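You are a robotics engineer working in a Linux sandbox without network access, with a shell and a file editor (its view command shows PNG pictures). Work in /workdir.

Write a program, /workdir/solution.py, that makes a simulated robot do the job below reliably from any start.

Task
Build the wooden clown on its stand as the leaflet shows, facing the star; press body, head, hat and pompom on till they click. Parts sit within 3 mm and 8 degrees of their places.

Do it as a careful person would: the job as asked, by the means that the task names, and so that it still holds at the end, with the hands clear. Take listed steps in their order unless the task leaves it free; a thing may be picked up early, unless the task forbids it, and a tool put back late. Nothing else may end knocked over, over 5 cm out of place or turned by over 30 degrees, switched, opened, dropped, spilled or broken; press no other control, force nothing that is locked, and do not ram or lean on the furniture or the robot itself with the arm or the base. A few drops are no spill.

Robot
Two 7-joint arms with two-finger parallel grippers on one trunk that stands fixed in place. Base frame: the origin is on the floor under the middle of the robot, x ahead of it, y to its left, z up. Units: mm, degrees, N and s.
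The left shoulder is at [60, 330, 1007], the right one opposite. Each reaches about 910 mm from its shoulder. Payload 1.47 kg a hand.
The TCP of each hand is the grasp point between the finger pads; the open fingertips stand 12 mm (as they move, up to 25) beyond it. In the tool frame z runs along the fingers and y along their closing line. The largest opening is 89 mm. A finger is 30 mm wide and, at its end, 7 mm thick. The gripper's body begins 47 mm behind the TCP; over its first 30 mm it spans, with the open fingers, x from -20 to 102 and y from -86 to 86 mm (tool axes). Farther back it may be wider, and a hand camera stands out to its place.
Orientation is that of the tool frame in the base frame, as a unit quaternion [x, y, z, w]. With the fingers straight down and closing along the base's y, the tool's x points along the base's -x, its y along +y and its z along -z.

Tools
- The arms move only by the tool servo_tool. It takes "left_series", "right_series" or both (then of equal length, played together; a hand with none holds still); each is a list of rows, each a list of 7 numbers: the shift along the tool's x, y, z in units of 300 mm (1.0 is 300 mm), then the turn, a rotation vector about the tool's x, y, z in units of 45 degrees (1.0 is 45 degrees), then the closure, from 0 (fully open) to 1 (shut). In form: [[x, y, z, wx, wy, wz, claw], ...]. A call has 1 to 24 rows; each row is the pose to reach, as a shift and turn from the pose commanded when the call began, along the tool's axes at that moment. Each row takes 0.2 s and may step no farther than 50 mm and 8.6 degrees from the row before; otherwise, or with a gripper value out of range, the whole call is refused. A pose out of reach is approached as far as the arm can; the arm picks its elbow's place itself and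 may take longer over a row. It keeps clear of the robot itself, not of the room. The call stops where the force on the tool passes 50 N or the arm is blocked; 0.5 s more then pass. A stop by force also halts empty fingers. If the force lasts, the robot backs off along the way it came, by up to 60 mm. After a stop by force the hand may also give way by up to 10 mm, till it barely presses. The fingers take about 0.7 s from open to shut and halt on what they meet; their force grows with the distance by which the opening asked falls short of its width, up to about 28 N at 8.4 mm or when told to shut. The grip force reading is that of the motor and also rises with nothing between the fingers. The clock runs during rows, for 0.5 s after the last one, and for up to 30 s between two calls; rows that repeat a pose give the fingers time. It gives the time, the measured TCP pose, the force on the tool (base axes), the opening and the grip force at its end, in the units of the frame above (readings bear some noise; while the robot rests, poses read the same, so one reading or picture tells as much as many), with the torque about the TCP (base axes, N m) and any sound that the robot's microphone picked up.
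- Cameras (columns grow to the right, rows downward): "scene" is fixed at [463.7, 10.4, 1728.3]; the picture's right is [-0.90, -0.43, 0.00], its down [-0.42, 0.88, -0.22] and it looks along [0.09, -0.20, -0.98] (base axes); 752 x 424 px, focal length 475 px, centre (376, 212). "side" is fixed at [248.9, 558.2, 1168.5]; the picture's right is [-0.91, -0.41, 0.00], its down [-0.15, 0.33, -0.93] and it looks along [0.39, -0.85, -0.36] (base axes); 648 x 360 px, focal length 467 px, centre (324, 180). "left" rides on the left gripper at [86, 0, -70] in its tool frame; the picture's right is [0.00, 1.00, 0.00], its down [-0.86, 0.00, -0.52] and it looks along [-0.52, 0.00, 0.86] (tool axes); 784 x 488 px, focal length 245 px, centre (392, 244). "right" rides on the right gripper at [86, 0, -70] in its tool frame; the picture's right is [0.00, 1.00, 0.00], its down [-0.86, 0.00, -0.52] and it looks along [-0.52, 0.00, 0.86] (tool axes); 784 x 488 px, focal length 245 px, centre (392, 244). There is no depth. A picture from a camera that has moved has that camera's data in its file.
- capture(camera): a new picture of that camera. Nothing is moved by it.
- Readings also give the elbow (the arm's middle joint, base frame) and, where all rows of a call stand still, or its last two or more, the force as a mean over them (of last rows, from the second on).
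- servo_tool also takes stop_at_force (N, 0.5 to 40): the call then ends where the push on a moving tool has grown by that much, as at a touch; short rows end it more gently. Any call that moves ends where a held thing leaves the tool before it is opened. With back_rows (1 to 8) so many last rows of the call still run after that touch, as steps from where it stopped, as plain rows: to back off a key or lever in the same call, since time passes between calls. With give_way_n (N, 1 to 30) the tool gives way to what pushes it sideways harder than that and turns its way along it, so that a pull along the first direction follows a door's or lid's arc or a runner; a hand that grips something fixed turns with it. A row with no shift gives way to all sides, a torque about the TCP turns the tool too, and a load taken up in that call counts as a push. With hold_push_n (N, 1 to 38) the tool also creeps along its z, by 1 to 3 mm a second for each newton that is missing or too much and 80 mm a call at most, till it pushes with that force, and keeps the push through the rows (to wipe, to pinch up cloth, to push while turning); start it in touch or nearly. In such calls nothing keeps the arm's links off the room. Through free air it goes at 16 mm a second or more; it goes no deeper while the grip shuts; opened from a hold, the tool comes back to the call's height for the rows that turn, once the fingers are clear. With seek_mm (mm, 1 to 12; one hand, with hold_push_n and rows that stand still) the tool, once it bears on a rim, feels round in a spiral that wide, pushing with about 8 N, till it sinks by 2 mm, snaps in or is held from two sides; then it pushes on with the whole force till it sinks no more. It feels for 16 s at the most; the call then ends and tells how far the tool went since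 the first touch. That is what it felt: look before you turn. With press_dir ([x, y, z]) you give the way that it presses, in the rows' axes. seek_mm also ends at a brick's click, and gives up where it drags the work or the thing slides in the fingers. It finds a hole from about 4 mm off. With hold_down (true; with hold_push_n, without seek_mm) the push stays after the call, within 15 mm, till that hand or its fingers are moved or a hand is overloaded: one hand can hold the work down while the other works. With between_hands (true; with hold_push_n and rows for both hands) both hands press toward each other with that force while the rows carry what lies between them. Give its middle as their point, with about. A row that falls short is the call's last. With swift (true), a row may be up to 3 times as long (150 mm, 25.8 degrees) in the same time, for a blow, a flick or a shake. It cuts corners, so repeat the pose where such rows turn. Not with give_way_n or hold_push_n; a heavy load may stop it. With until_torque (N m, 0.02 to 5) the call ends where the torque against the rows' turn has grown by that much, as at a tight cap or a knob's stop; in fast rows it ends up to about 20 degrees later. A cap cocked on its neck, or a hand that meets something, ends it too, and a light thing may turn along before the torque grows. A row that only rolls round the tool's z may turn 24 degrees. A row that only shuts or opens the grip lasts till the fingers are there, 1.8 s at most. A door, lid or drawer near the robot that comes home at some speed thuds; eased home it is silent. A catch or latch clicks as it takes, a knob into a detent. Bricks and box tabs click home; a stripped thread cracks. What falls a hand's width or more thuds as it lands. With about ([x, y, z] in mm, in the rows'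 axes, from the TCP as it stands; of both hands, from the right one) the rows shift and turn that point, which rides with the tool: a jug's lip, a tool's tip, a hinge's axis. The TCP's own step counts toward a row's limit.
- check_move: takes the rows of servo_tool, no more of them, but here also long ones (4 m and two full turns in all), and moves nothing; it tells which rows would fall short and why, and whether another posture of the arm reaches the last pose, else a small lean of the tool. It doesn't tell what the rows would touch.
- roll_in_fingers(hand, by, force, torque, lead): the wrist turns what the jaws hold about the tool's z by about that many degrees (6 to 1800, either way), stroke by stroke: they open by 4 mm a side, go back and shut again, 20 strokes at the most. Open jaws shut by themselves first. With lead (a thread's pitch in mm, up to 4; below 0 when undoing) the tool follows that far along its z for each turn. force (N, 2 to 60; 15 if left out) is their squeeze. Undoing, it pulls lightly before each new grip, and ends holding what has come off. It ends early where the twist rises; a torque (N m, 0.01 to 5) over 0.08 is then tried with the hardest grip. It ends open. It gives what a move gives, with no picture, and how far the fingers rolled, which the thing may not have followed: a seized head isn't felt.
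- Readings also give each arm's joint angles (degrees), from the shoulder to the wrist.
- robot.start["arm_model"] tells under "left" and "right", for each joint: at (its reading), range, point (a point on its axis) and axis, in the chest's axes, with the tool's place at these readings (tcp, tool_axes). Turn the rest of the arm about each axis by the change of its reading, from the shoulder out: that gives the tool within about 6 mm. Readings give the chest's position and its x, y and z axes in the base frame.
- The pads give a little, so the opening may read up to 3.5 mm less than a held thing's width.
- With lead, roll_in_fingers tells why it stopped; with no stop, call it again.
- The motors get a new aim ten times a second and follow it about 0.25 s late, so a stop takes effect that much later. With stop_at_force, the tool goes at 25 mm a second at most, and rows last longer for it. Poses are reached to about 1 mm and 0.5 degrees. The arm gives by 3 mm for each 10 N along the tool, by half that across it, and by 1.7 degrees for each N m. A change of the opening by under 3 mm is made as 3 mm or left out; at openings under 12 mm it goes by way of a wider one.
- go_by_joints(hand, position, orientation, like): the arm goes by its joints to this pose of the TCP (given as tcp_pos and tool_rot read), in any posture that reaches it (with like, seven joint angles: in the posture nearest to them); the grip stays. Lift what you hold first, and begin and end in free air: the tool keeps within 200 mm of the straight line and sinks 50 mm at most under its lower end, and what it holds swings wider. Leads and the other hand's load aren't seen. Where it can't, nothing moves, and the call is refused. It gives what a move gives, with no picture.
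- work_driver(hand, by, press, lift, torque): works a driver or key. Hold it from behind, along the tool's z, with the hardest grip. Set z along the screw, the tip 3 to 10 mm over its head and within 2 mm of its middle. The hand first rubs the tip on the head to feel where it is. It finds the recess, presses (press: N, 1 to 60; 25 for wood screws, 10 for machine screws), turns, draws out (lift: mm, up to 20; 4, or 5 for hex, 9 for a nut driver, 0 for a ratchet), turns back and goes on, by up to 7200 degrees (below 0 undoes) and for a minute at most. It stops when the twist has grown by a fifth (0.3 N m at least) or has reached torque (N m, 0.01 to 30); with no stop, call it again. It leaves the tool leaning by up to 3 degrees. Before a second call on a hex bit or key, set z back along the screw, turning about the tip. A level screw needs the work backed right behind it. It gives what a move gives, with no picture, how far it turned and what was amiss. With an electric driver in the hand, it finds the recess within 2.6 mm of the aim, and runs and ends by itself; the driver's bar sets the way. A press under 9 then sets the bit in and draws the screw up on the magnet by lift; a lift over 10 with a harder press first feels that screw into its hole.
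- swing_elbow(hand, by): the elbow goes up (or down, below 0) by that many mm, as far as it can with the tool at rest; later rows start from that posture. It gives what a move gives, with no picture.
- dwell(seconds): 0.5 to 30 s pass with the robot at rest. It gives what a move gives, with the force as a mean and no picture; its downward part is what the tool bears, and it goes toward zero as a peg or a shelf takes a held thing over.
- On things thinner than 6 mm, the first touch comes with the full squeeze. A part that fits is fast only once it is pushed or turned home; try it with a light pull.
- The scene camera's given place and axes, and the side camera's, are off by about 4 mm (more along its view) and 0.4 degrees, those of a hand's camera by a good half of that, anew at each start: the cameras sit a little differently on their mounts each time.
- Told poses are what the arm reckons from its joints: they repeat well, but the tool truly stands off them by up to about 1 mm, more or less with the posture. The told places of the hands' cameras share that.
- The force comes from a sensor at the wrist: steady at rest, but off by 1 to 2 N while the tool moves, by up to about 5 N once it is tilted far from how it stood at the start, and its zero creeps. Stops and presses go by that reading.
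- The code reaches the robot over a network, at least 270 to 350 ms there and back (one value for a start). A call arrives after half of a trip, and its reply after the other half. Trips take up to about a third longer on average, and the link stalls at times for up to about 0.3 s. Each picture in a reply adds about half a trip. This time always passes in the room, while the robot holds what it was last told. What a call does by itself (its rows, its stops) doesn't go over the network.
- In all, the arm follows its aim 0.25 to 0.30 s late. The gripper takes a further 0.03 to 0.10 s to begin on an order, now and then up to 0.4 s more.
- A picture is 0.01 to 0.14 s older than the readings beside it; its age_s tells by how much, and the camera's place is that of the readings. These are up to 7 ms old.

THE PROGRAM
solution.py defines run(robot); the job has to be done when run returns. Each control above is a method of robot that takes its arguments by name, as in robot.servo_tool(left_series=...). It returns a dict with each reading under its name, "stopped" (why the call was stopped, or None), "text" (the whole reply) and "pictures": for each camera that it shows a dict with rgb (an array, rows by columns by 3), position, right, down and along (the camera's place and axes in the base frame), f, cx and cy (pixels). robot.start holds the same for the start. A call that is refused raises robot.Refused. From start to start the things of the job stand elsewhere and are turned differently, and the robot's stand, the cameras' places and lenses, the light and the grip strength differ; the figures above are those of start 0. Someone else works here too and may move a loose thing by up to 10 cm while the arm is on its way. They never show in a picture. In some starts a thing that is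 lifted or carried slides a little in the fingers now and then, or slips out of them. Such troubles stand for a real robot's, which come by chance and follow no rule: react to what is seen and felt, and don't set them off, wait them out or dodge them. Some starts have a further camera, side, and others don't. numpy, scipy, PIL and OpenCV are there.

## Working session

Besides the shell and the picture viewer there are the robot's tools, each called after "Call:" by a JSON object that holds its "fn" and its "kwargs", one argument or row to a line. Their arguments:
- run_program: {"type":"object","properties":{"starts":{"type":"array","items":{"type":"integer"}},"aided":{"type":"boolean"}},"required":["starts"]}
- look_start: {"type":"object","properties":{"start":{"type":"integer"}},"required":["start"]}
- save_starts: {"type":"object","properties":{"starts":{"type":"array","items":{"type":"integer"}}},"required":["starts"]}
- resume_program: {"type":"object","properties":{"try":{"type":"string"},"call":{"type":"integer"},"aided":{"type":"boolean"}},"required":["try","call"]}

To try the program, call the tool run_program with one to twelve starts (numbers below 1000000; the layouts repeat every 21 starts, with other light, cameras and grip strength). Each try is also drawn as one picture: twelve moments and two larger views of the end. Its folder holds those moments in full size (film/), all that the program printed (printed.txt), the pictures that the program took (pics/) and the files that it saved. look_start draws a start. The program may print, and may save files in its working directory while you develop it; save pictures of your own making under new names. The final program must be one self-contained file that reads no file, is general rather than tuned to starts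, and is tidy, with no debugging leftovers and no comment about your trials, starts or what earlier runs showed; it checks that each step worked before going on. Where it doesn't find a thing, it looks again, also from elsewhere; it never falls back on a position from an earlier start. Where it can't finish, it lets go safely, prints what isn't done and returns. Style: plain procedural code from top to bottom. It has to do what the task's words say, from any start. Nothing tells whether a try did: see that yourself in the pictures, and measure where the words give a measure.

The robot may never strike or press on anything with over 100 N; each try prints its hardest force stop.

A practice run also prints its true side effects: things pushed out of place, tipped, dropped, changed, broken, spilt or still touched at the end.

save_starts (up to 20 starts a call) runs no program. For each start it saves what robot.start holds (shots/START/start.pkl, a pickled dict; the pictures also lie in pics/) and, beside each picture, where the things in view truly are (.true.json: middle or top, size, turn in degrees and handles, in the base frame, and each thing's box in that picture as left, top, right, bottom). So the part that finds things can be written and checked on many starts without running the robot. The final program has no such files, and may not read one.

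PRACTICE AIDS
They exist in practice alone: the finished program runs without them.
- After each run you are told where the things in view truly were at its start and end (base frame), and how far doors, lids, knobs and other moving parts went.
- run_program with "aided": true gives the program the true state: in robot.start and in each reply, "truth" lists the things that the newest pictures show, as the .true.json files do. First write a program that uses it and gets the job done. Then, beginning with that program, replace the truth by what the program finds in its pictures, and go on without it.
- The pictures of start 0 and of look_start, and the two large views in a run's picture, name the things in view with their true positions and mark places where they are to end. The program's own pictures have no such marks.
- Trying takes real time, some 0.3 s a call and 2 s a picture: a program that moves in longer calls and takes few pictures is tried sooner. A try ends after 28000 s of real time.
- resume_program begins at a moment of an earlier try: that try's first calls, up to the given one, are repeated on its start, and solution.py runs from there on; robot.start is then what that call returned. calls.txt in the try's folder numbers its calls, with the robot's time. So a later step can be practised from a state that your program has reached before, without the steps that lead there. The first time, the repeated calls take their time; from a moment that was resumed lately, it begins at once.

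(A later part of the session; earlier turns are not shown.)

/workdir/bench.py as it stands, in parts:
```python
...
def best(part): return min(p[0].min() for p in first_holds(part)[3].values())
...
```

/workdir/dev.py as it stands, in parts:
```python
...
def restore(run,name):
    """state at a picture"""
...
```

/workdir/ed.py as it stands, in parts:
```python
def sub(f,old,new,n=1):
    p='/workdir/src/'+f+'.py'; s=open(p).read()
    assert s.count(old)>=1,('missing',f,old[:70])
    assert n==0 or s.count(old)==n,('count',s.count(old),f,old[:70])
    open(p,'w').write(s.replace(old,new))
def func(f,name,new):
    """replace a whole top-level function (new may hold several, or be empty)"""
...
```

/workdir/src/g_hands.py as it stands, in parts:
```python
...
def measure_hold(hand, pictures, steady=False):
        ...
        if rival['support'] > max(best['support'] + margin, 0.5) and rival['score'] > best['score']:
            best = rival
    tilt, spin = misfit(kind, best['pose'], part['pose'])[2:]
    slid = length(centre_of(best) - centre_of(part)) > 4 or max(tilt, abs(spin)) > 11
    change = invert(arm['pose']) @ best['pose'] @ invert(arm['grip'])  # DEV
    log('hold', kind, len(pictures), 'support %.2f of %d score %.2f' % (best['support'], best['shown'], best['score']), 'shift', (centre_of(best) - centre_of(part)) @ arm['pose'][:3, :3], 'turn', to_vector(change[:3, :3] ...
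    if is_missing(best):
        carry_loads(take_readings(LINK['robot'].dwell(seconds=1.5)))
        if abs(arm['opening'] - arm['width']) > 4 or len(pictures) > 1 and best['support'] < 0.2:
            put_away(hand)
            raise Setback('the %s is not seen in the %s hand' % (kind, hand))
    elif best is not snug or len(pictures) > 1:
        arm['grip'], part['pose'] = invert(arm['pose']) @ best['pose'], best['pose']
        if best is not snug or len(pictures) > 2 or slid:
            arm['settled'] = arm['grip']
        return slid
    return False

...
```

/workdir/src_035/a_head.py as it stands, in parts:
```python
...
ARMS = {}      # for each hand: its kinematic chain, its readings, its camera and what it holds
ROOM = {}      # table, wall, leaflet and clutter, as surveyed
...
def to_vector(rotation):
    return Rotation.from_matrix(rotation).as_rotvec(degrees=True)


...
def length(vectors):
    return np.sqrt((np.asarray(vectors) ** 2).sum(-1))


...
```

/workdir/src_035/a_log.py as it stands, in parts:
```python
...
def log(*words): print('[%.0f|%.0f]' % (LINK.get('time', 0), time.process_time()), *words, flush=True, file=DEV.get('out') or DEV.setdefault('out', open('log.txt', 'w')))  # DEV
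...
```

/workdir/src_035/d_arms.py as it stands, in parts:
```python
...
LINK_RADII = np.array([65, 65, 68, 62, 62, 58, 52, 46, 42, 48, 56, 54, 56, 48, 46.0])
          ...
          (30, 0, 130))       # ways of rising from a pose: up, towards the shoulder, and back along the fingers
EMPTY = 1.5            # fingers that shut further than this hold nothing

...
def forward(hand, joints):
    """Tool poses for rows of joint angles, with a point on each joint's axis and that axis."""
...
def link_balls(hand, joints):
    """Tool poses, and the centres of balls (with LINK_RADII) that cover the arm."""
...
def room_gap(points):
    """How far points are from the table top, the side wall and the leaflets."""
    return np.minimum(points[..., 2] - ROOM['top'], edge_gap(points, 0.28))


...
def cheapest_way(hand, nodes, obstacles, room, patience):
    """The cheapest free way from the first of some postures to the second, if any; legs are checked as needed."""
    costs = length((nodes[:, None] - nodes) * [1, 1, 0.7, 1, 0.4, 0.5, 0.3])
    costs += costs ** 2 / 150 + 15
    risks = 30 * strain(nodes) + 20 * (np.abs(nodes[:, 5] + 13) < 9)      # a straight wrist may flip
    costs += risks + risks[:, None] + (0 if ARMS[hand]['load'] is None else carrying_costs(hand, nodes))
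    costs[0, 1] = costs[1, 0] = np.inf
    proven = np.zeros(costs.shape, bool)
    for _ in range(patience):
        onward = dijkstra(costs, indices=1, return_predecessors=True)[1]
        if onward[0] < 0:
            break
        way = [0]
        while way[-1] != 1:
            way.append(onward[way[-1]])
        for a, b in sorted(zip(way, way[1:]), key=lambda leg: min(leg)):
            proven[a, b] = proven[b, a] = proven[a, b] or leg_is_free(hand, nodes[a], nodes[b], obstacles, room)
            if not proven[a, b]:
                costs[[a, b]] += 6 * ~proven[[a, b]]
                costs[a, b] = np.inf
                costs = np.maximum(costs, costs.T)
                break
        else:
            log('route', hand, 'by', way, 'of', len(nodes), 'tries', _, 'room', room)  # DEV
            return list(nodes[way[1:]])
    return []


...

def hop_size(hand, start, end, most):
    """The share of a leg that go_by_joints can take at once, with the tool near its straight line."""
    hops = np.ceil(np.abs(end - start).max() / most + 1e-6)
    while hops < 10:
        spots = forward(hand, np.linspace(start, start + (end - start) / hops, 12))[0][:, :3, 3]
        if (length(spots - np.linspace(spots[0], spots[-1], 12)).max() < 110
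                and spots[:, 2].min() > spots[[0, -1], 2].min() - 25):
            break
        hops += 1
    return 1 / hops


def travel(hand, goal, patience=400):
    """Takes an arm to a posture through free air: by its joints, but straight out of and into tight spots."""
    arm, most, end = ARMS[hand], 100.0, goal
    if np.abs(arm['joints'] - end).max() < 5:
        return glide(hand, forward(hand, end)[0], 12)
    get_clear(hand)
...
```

```bash
cd /workdir; cat > t1.py <<'E'
from dev import *
restore('035_start144','p071'); print(ROOM['wall'])
a=ARMS['right']['joints']; b=np.array([7,36,11,93,42,41,-89.]); s=b+[-25,7,20,22,-57,-50,69]
print(a, s, forward('right',s)[0][0][:3,3])
for t in np.linspace(0,1,11):
    q=a+t*(b-a); T=forward('right',q)[0][0]; print(q.round(),T[:3,3].round(),T[:3,2], room_gap(link_balls('right',q[None])[1][0]).round()-LINK_RADII)
print(room_gap(link_balls('right',s[None])[1][0]).round()-LINK_RADII)
goal=forward('right',b)[0][0]
for k in (2,3,4,5,6):
    q=a+k*(s-a); T=forward('right',q)[0][0]; print(k,q.round(),T[:3,3].round(), length(to_vector(T[:3,:3]@goal[:3,:3].T)).round())
E
./py t1.py
```

```text
-484.0
[  5.   35.9   8.2 122.3 -24.1 -22.7   6.7] [-18.  43.  31. 115. -15.  -9. -20.] [ 692.59 -155.83  797.26]
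[  5.  36.   8. 122. -24. -23.   7.] [ 658. -120.  806.] [ 0.62  0.35 -0.71] [ 96. 100. 132.  48.  81. 129. 165. 134. 127. 138. 130. 161. 187. 159. 126.]
[  5.  36.   8. 119. -17. -16.  -3.] [ 676. -136.  804.] [ 0.6   0.28 -0.75] [ 96. 100. 132.  49.  83. 132. 168. 135. 127. 140. 141. 170. 194. 165. 130.]
[  5.  36.   9. 116. -11. -10. -12.] [ 688. -149.  803.] [ 0.57  0.23 -0.78] [ 96. 101. 133.  50.  84. 134. 171. 136. 128. 142. 153. 180. 203. 171. 134.]
[  6.  36.   9. 114.  -4.  -4. -22.] [ 695. -158.  802.] [ 0.53  0.21 -0.82] [ 96. 101. 134.  51.  85. 136. 174. 138. 130. 145. 166. 190. 211. 178. 139.]
[  6.  36.   9. 111.   2.   3. -32.] [ 699. -161.  802.] [ 0.48  0.2  -0.85] [ 97. 102. 135.  52.  86. 138. 176. 141. 133. 149. 180. 201. 217. 185. 144.]
[  6.  36.  10. 108.   9.   9. -41.] [ 699. -158.  804.] [ 0.43  0.22 -0.88] [ 97. 102. 136.  53.  87. 139. 179. 144. 137. 154. 194. 211. 215. 192. 150.]
[  6.  36.  10. 105.  16.  16. -51.] [ 697. -150.  808.] [ 0.36  0.26 -0.89] [ 97. 103. 137.  55.  88. 141. 182. 149. 142. 160. 209. 218. 213. 199. 156.]
[  6.  36.  10. 102.  22.  22. -60.] [ 693. -135.  815.] [ 0.3   0.32 -0.9 ] [ 97. 103. 138.  56.  89. 143. 184. 153. 149. 167. 225. 220. 212. 206. 164.]
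[  7.  36.  10.  99.  29.  28. -70.] [ 688. -116.  826.] [ 0.24  0.4  -0.88] [ 98. 103. 139.  57.  90. 144. 186. 159. 156. 174. 241. 222. 212. 215. 173.]
[  7.  36.  11.  96.  35.  35. -79.] [682. -91. 842.] [ 0.19  0.49 -0.85] [ 98. 104. 140.  58.  91. 146. 188. 165. 164. 182. 246. 225. 213. 224. 184.]
[  7.  36.  11.  93.  42.  41. -89.] [676. -64. 864.] [ 0.13  0.59 -0.8 ] [ 98. 104. 141.  59.  91. 147. 190. 171. 173. 192. 249. 229. 216. 229. 197.]
[ 61.  44.  58. -21.   1.  61. 109.  86.  88. 113. 143. 166. 177. 160. 124.]
2 [-41.  50.  54. 108.  -6.   5. -47.] [ 736. -208.  865.] 35.0
3 [-64.  57.  77. 100.   3.  18. -73.] [ 764. -317. 1018.] 39.0
4 [ -87.   64.   99.   93.   12.   32. -100.] [ 703. -491. 1233.] 61.0
5 [-110.   71.  122.   86.   21.   46. -127.] [ 477. -656. 1453.] 95.0
6 [-133.   78.  145.   79.   31.   59. -154.] [ 108. -669. 1596.] 136.0
```

```bash
cd /workdir; cat > t1.py <<'E'
from dev import *
import re
restore('035_start144','p071')
def sv(hand,qs):
    now,piv,ax=forward(hand,qs)
    J=np.concatenate([np.cross(ax,now[:,None,:3,3]-piv)/250,ax],2)
    return np.linalg.svd(J,compute_uv=False)[:,-1]
a=ARMS['right']['joints']; b=np.array([7,36,11,93,42,41,-89.])
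print(sv('right',np.linspace(a,b,21)).round(3)*100)
print(sv('right',np.linspace(a,[8,33,16,97,32,32,-70],21)).round(3)*100)
print(sv('right',np.linspace([19,30,-23,123,11,-14,-36],[15,29,-16,109,72,27,-102],21)).round(3)*100)
for j6 in range(-40,31,10):
    qs=np.tile([5,36,8,118,0,j6,0.],(13,1)); qs[:,4]=np.arange(-90,91,15); print(j6,sv('right',qs)*100)
rows=[]
for f in sorted(glob.glob('runs/0[23]*/log.txt')):
    last={}
    for line in open(f):
        m=re.match(r'\[(\d+)\|\d+\] hop (\w+) \[([^\]]*)\] q \[([^\]]*)\] dq \[([^\]]*)\] (.*)',line)
        if m:
            h=m[2]; q=np.array(m[4].split(),float); dq=np.array(m[5].split(),float)
            if h=='right' and h in last:
                s=sv(h,np.linspace(last[h],q,21)); rows.append((s.min(),np.abs(q-last[h])[4],s.argmin()))
            last[h]=q+dq
R=np.array(rows); print(len(R),[(t,(R[:,0]<t).sum(),((R[:,0]<t)&(R[:,1]>40)).sum()) for t in (.01,.02,.03,.05,.08,.1,.15)])
E
./py t1.py
```

```text
[21.4 21.5 21.8 22.2 22.8 23.6 24.5 25.5 26.5 27.6 28.8 29.8 30.8 31.7 32.4 33.1 33.6 34.  34.4 34.7 34.9]
[21.4 21.4 21.5 21.8 22.1 22.6 23.2 23.9 24.7 25.5 26.4 27.3 28.2 29.1 30.  30.7 31.4 32.  32.6 33.  33.4]
[20.7 20.2 19.8 19.4 19.  18.8 18.6 18.6 18.7 18.9 19.3 19.7 20.3 20.9 21.7 22.5 23.4 24.3 25.3 26.3 27.3]
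-40 [18.4  18.29 19.88 22.59 25.73 28.42 29.53 28.38 25.64 22.47 19.76 18.25 18.49]
-30 [11.99 12.29 14.62 18.03 21.65 24.64 25.86 24.62 21.58 17.92 14.51 12.23 12.04]
-20 [ 5.4   6.8  10.61 14.93 19.09 22.39 23.73 22.37 19.04 14.86 10.53  6.74  5.42]
-10 [ 1.3   5.18  9.88 14.54 18.9  22.39 23.82 22.37 18.88 14.52  9.89  5.21  1.31]
0 [ 8.06  9.88 13.23 17.24 21.38 24.9  26.4  24.85 21.35 17.26 13.29  9.95  8.08]
10 [14.82 16.14 18.66 22.04 25.88 29.49 31.14 29.32 25.75 22.   18.69 16.2  14.84]
20 [21.51 22.67 24.81 27.81 31.49 35.4  37.42 34.85 31.1  27.61 24.75 22.68 21.52]
30 [28.05 29.16 31.06 33.76 37.17 41.14 43.59 39.83 36.32 33.27 30.82 29.06 28.03]
14322 [(0.01, np.int64(11), np.int64(0)), (0.02, np.int64(18), np.int64(1)), (0.03, np.int64(33), np.int64(2)), (0.05, np.int64(68), np.int64(9)), (0.08, np.int64(209), np.int64(37)), (0.1, np.int64(368), np.int64(61)), (0.15, np.int64(1103), np.int64(183))]
```

```bash
cd /workdir; cat > t1.py <<'E'
import re,glob,numpy as np
np.set_printoptions(linewidth=200,suppress=True)
rows=[];n=0
for f in sorted(glob.glob('runs/0*/log.txt')):
    if f<'runs/016': continue
    last={}; n+=1
    for line in open(f):
        m=re.match(r'\[(\d+)\|\d+\] hop (\w+) \[([^\]]*)\] q \[([^\]]*)\] dq \[([^\]]*)\] (.*)',line)
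        if m:
            h=m[2]; q=np.array(m[4].split(),float); dq=np.array(m[5].split(),float)
            if h in last:
                w=np.linspace(last[h],q,41)
                z=(np.abs(w[:,5]+13)<3)&(np.abs(w[:,4])<25)
                rows.append((h=='right',z.any(),*np.abs(q-last[h])[4:],np.abs(dq).max(),'blocked' in m[6]))
            last[h]=q+dq
R=np.array(rows,float); r=R[R[:,0]==1]; print(n,len(r),r[:,1].sum())
for t in (0,20,40,60): print(t,(r[:,1]*(r[:,2]>t)).sum(),(r[:,1]*(r[:,2]>t)*r[:,6]).sum(), (r[:,1]*(r[:,2]>t)*(r[:,4]>60)).sum())
print(r[:,6].sum())
E
./py t1.py
```

```text
119 20950 1068.0
0 1058.0 2.0 112.0
20 438.0 2.0 63.0
40 150.0 2.0 32.0
60 47.0 2.0 14.0
4.0
```

```bash
cd /workdir; cat > e.py <<'E'
from ed import *
func('d_arms','hop_size','''def hop_size(hand, start, end, most):
    """The share of a leg that go_by_joints can take at once, with the tool near its straight line.

    The forearm rolls only a little at a time while the wrist is straight, lest the elbow swing out.
    """
    hops = np.ceil(np.abs(end - start).max() / most + 1e-6)
    while hops < 10:
        postures = np.linspace(start, start + (end - start) / hops, 12)
        spots = forward(hand, postures)[0][:, :3, 3]
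        straight = (np.abs(postures[:, 4:6] - (0, STRAIGHT_WRIST)) < (30, 7)).all(1).any()
        if (length(spots - np.linspace(spots[0], spots[-1], 12)).max() < 110
                and spots[:, 2].min() > spots[[0, -1], 2].min() - 25
                and not (straight and np.ptp(postures[:, 4]) > 28)):
            break
        hops += 1
    return 1 / hops
''')
sub('d_arms',"(np.abs(nodes[:, 5] + 13) < 9)      # a straight wrist may flip","(np.abs(nodes[:, 5] - STRAIGHT_WRIST) < 9)")
sub('d_arms',"EMPTY = 1.5 ","STRAIGHT_WRIST = -13   # near this angle of the sixth joint an arm may flip to another posture\nEMPTY = 1.5 ")
sub('g_hands',"""        if abs(arm['opening'] - arm['width']) > 4 or len(pictures) > 1 and best['support'] < 0.2:
""","""        if abs(arm['opening'] - arm['width']) > 4 or len(pictures) > (1 if best['support'] < 0.2 else 2):
""")
E
./py e.py; cat src/e_survey.py; 
```

```text
# ---------------------------------------------------------------- survey

SURVEY_VIEWS = {       # TCP, azimuth, tilt and roll: varied enough to calibrate the cameras
    'right': [((560, -340, 905), 0, 25, 0), ((620, -300, 905), 0, 8, -75), ((710, -330, 905), -5, 40, 0),
              ((620, -190, 905), 5, 68, 0), ((700, -120, 905), 18, 35, 0), ((580, -170, 905), 0, 8, 75)],
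    'left': [((560, 190, 905), -5, 25, 0), ((620, 150, 905), -10, 8, -75), ((710, 160, 905), -10, 40, 0),
             ((610, 40, 905), -15, 68, 0), ((700, -10, 905), -25, 35, 0), ((570, 20, 905), -20, 8, 75)]}
PARKING = {'right': frame((400, -330, 1090), aim(5, 20)), 'left': frame((420, 380, 1080), aim(0, 20))}


def park(hand):
    """Takes an empty hand out of the way, after the other one if that hems it in; a load stays over the table."""
    arm, other = ARMS[hand], ARMS[OTHER[hand]]
    if arm['load'] is None and np.abs(arm['joints'] - arm['parked']).max() > 15:
        try:
            travel(hand, arm['parked'])
        except NoWay:
            aside = frame((560, other['pivots'][0][1], 950), other['pose'][:3, :3])
            aside = inverse(OTHER[hand], aside, other['joints'])[0][0]
            travel(OTHER[hand], other['parked'] if other['load'] is None else aside)
            travel(hand, arm['parked'])


def measure_room(pictures):
    """Finds the table's front edge, the wall at its right and the foot of the leaflets."""
    xs, ys = np.arange(400, 920, 2.0), np.arange(-800, 300, 2.0)
    spots = np.stack(np.broadcast_arrays(xs[:, None], ys, ROOM['top']), -1)
    votes, views = 0, 1e-9
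    for picture in pictures:
        index, seen = index_at(picture, spots)
        weight = seen / project(picture, spots)[1] ** 2
        votes, views = votes + weight * MODELS['colours'][index, TABLE], views + weight
    table = cv2.morphologyEx((votes / views > 0.5).astype(np.uint8), cv2.MORPH_OPEN, np.ones((7, 7)))
    count, labels, sizes, _ = cv2.connectedComponentsWithStats(table)
    table = labels == 1 + sizes[1:, cv2.CC_STAT_AREA].argmax() if count > 1 else table
    wide = np.flatnonzero(table.sum(0) > 50)
    if len(wide) < 120:
        return
    ends = ndimage.grey_closing(xs[::-1][table[::-1].argmax(0)][wide], 41)
    ends = np.maximum(ndimage.grey_erosion(ends, 15), np.median(ends) - 45)
    ROOM.update(wall=ys[wide[0]] + 2, front=np.median(xs[table[:, wide].argmax(0)]) - 8, leaflet=(ys[wide], ends))


def measure_clutter(pictures):
    """Fills with points the space over the table that no picture shows to be empty or taken by a known thing."""
    cells = np.moveaxis(np.mgrid[ROOM['front'] + 15:850:4, ROOM['wall'] + 15:400:4, 4:120:4], 0, -1) + ROOM['top'] * UP
    empty, views = 0, 0
    for picture in pictures:
        known = ~uncovered(picture, bodies_in(picture, THINGS)[2:])
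        plain = (MODELS['colours'][picture['index'], TABLE] > 0.5) | (cv2.dilate(np.uint8(known), np.ones((4, 4))) > 0)
        free, seen = index_at(dict(picture, index=plain), cells)
        seen &= free | over_table(picture, cells)
        empty, views = empty + (free & seen), views + seen
    full = empty < 0.15 * views + 0.5 * (views < 6)
    full[..., 0] = ndimage.binary_opening(full[..., 0] & (views[..., 0] > 1), np.ones((2, 2)))
    for level in range(1, full.shape[2]):
        below = full[..., level - 1]
        full[..., level] &= below | ndimage.binary_dilation(below) & (views[..., level] > 2)
    ROOM['clutter'] = cells[full & ~ndimage.binary_erosion(full, border_value=1)]


def blind_costs(eyes, target, things):
    """For each place of an eye, a cost for how much of some things near a spot, and of their marks, is hidden."""
    costs = np.zeros(len(eyes))
    near = [thing for thing in known_things() if length(centre_of(thing) - target) < 150]
    hands = [(hand_pieces(ARMS[hand]['opening']), ARMS[hand]['pose']) for hand in HANDS if ARMS[hand]['load']]
    for thing in things:
        model = MODELS[thing['kind']]
        bodies = hands + [(MODELS[other['kind']]['core'], other['pose']) for other in near if other is not thing]
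        points = apply(thing['pose'], model['points'])
        for point in points[np.argsort(length(points - target))[:240:40]]:
            hidden = first_hits(point, unit(eyes - point), bodies)[0] < length(eyes - point)
            costs += hidden * (1 if thing is things[0] else 1 / len(things))
        if 'marks' in model and thing is things[0]:
            shown, bodies = 0, bodies + [(model['core'], thing['pose'])]
            facings = model['facings'] @ thing['pose'][:3, :3].T
            for point, facing in zip(apply(thing['pose'], model['marks'][:10]), facings):
                ways = unit(eyes - point)
                shown += np.maximum(0, ways @ facing) * (first_hits(point, ways, bodies)[0] > length(eyes - point))
            costs += 4 * np.maximum(0, 1 - shown / 2)
    return costs


def best_looks(hand, looks, target, ideal, things, apart, coming):
    """The best ten of some looks at a spot for which the arm is free, and its postures.

    A look is the azimuth and slope of the line of sight, the camera's roll, its range, and where it shows the spot.
    """
    azimuths, slopes, rolls, ranges, right, down = looks.T
    sights = unit(np.c_[right, down, np.ones(len(looks))])
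    axes = aim(azimuths, slopes, rolls)
    ways, eyes = axes[:, :, 2], target - axes[:, :, 2] * ranges[:, None]
    poses = frame(eyes, axes @ swing_between(sights, UP)) @ invert(CAMERA_MOUNT)
    heights = room_gap(apply(poses, hand_points(FULL_OPENING)[::25])).min(1)
    joints, reached = inverse(hand, poses)
    costs = (angle_between(ways, ideal) / 25 + ranges / 40 + np.maximum(0, 55 - heights) / 30 + 2 * strain(joints)
             + np.abs(joints - ARMS[hand]['joints']).max(1) / 120 + blind_costs(eyes, target, things))
    for picture in apart:
        costs += np.maximum(0, 65 - angle_between(ways, target - picture['pose'][:3, 3])) / 12
    order, obstacles, free = np.argsort(costs), all_obstacles(), []
    order = order[(reached & (heights > 18) & (poses[:, 0, 3] > 340))[order]]
    while len(order) and len(free) < 10:
        batch, order = order[:30], order[30:]
        for posture in [None, *coming]:
            batch = batch[free_gaps(hand, joints[batch], obstacles, posture) > 18] if len(batch) else batch
        free += list(batch)
    DEV['vantages'] = [(costs[i], ranges[i], slopes[i], azimuths[i]) for i in free[:3]] + DEV['vantages'] if len(looks) < 1000 else [(costs[i], ranges[i], slopes[i], azimuths[i]) for i in free]  # DEV
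    return looks[free[:10]], joints[free[:10]]


def vantages(hand, target, ideal, *wishes, count=1200):
    """Free postures from which a hand's camera looks at a spot about along an ideal direction, the best first."""
    spread = RNG.choice([1, 3], count)
    ways = unit(ideal) + RNG.normal(0, 0.22, (count, 3)) * spread[:, None]
    low, high = (-360, 0, -360, 105, -0.35, -0.45), (360, 110, 360, 300, 0.35, 0.05)
    looks = np.c_[heading(ways), angle_between(ways, -UP), RNG.uniform(-180, 180, count),
                  RNG.uniform(105, 150 + 50 * spread), RNG.uniform(low[4:], high[4:], (count, 2))]
    looks, rough = best_looks(hand, looks, target, ideal, *wishes)
    if not len(looks):
        return []
    nearby = np.resize(looks, (400, 6)) + RNG.normal((0, 0, 0, -25, 0, 0), (8, 8, 15, 30, 0.12, 0.12), (400, 6))
    return [*best_looks(hand, np.r_[looks, np.clip(nearby, low, high)], target, ideal, *wishes)[1][:3], *rough]


def watch(hand, target, ideal, things, apart, coming=()):
    """Takes a picture that shows a spot and some things well, and not as other pictures do.

    The place stays free when the other arm takes some coming postures.
    """
    postures = vantages(hand, target, ideal, things, apart, coming)
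    for i, posture in enumerate(postures):
        try:
            travel(hand, posture, 40 + 5 * i)
        except NoWay:
            continue
        log('watch', hand, 'no. %d cost %.1f range %.0f slope %.0f azimuth %.0f' % (i, *DEV['vantages'][i]))  # DEV
        return snapshot(hand)
    raise NoWay('the %s hand finds no place to look from' % hand)


def sweep(jitter=0.0):
    """Pictures of the whole table from high up."""
    pictures = []
    for hand in HANDS:
        park(OTHER[hand])
        for position, azimuth, tilt, roll in SURVEY_VIEWS[hand]:
            for rise in (0, 50, 100):
                spot = np.maximum(position + RNG.uniform(-jitter, jitter, 3), (0, ROOM['wall'] + 175, 0))
                pose = frame(spot + rise * UP, aim(azimuth, tilt, roll))
                joints, reached = inverse(hand, pose)
                if reached[0] and free_gaps(hand, joints, all_obstacles())[0] > 10:
                    travel(hand, joints[0])
                    pictures.append(snapshot(hand))
                    break
        park(hand)
    return pictures


def take_stock(pictures):
    """Looks for everything; what is not found for certain counts as lost."""
    for thorough in (False, True):
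        for kind in SEARCH_ORDER:
            if sum(thing['kind'] == kind for thing in THINGS) < SEARCH_ORDER.count(kind):
                thing = look_for(pictures, kind, THINGS, seeds=16 if thorough else 4)
                if thing and thing['score'] > SURE[kind] - 0.2 * thorough:
                    THINGS.append(thing)


def survey(start):
    """Looks the table over with both hands: calibrates their cameras, measures the room and finds the things."""
    ROOM.update(top=740.0, front=490.0, wall=-480.0, leaflet=([0], [845.0]),
                clutter=np.mgrid[490:850:25, -600:400:25, 860:861].reshape(3, -1).T)
    THINGS.clear()
    scene = picture_from(start['pictures']['scene'])
    develop(scene, table_colour([scene]))
    measure_room([scene])
    for hand in HANDS:
        ARMS[hand]['parked'] = inverse(hand, PARKING[hand])[0][0]
    park(HANDS[1])
    study(sweep())


def study(pictures):
    """Learns the cameras' colours and mounts, the room and the things from the pictures of a sweep."""
    for hand in HANDS:
        ARMS[hand]['table'] = table_colour([picture for picture in pictures if picture['hand'] == hand])
    for picture in pictures:
        develop(picture, ARMS[picture['hand']]['table'])
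    fit(pictures, [], [], reaches=(16, 10, 6, 3, 2), calibrate=True)
    measure_room(pictures)
    take_stock(pictures)
    marks = [thing for thing in THINGS if thing['kind'] in ('stand', 'bead', 'hat', 'shoe', 'body')]
    fit(pictures, marks, [leeway_at_rest(thing) for thing in marks], [thing for thing in THINGS if all(
        thing is not mark for mark in marks)], (3, 2, 2), calibrate=True)
    measure_clutter(pictures)
    for kind in SEARCH_ORDER:
        if sum(thing['kind'] == kind for thing in THINGS) < SEARCH_ORDER.count(kind):
            THINGS.append(dict(kind=kind, pose=None, lost=True, score=0))
    log('room', ROOM['front'], ROOM['wall'], ROOM['leaflet'][1].min(), 'clutter', len(ROOM['clutter']), 'found', len(known_things()), ' '.join('%s %.2f' % (t['kind'], t['score']) for t in THINGS))  # DEV
```

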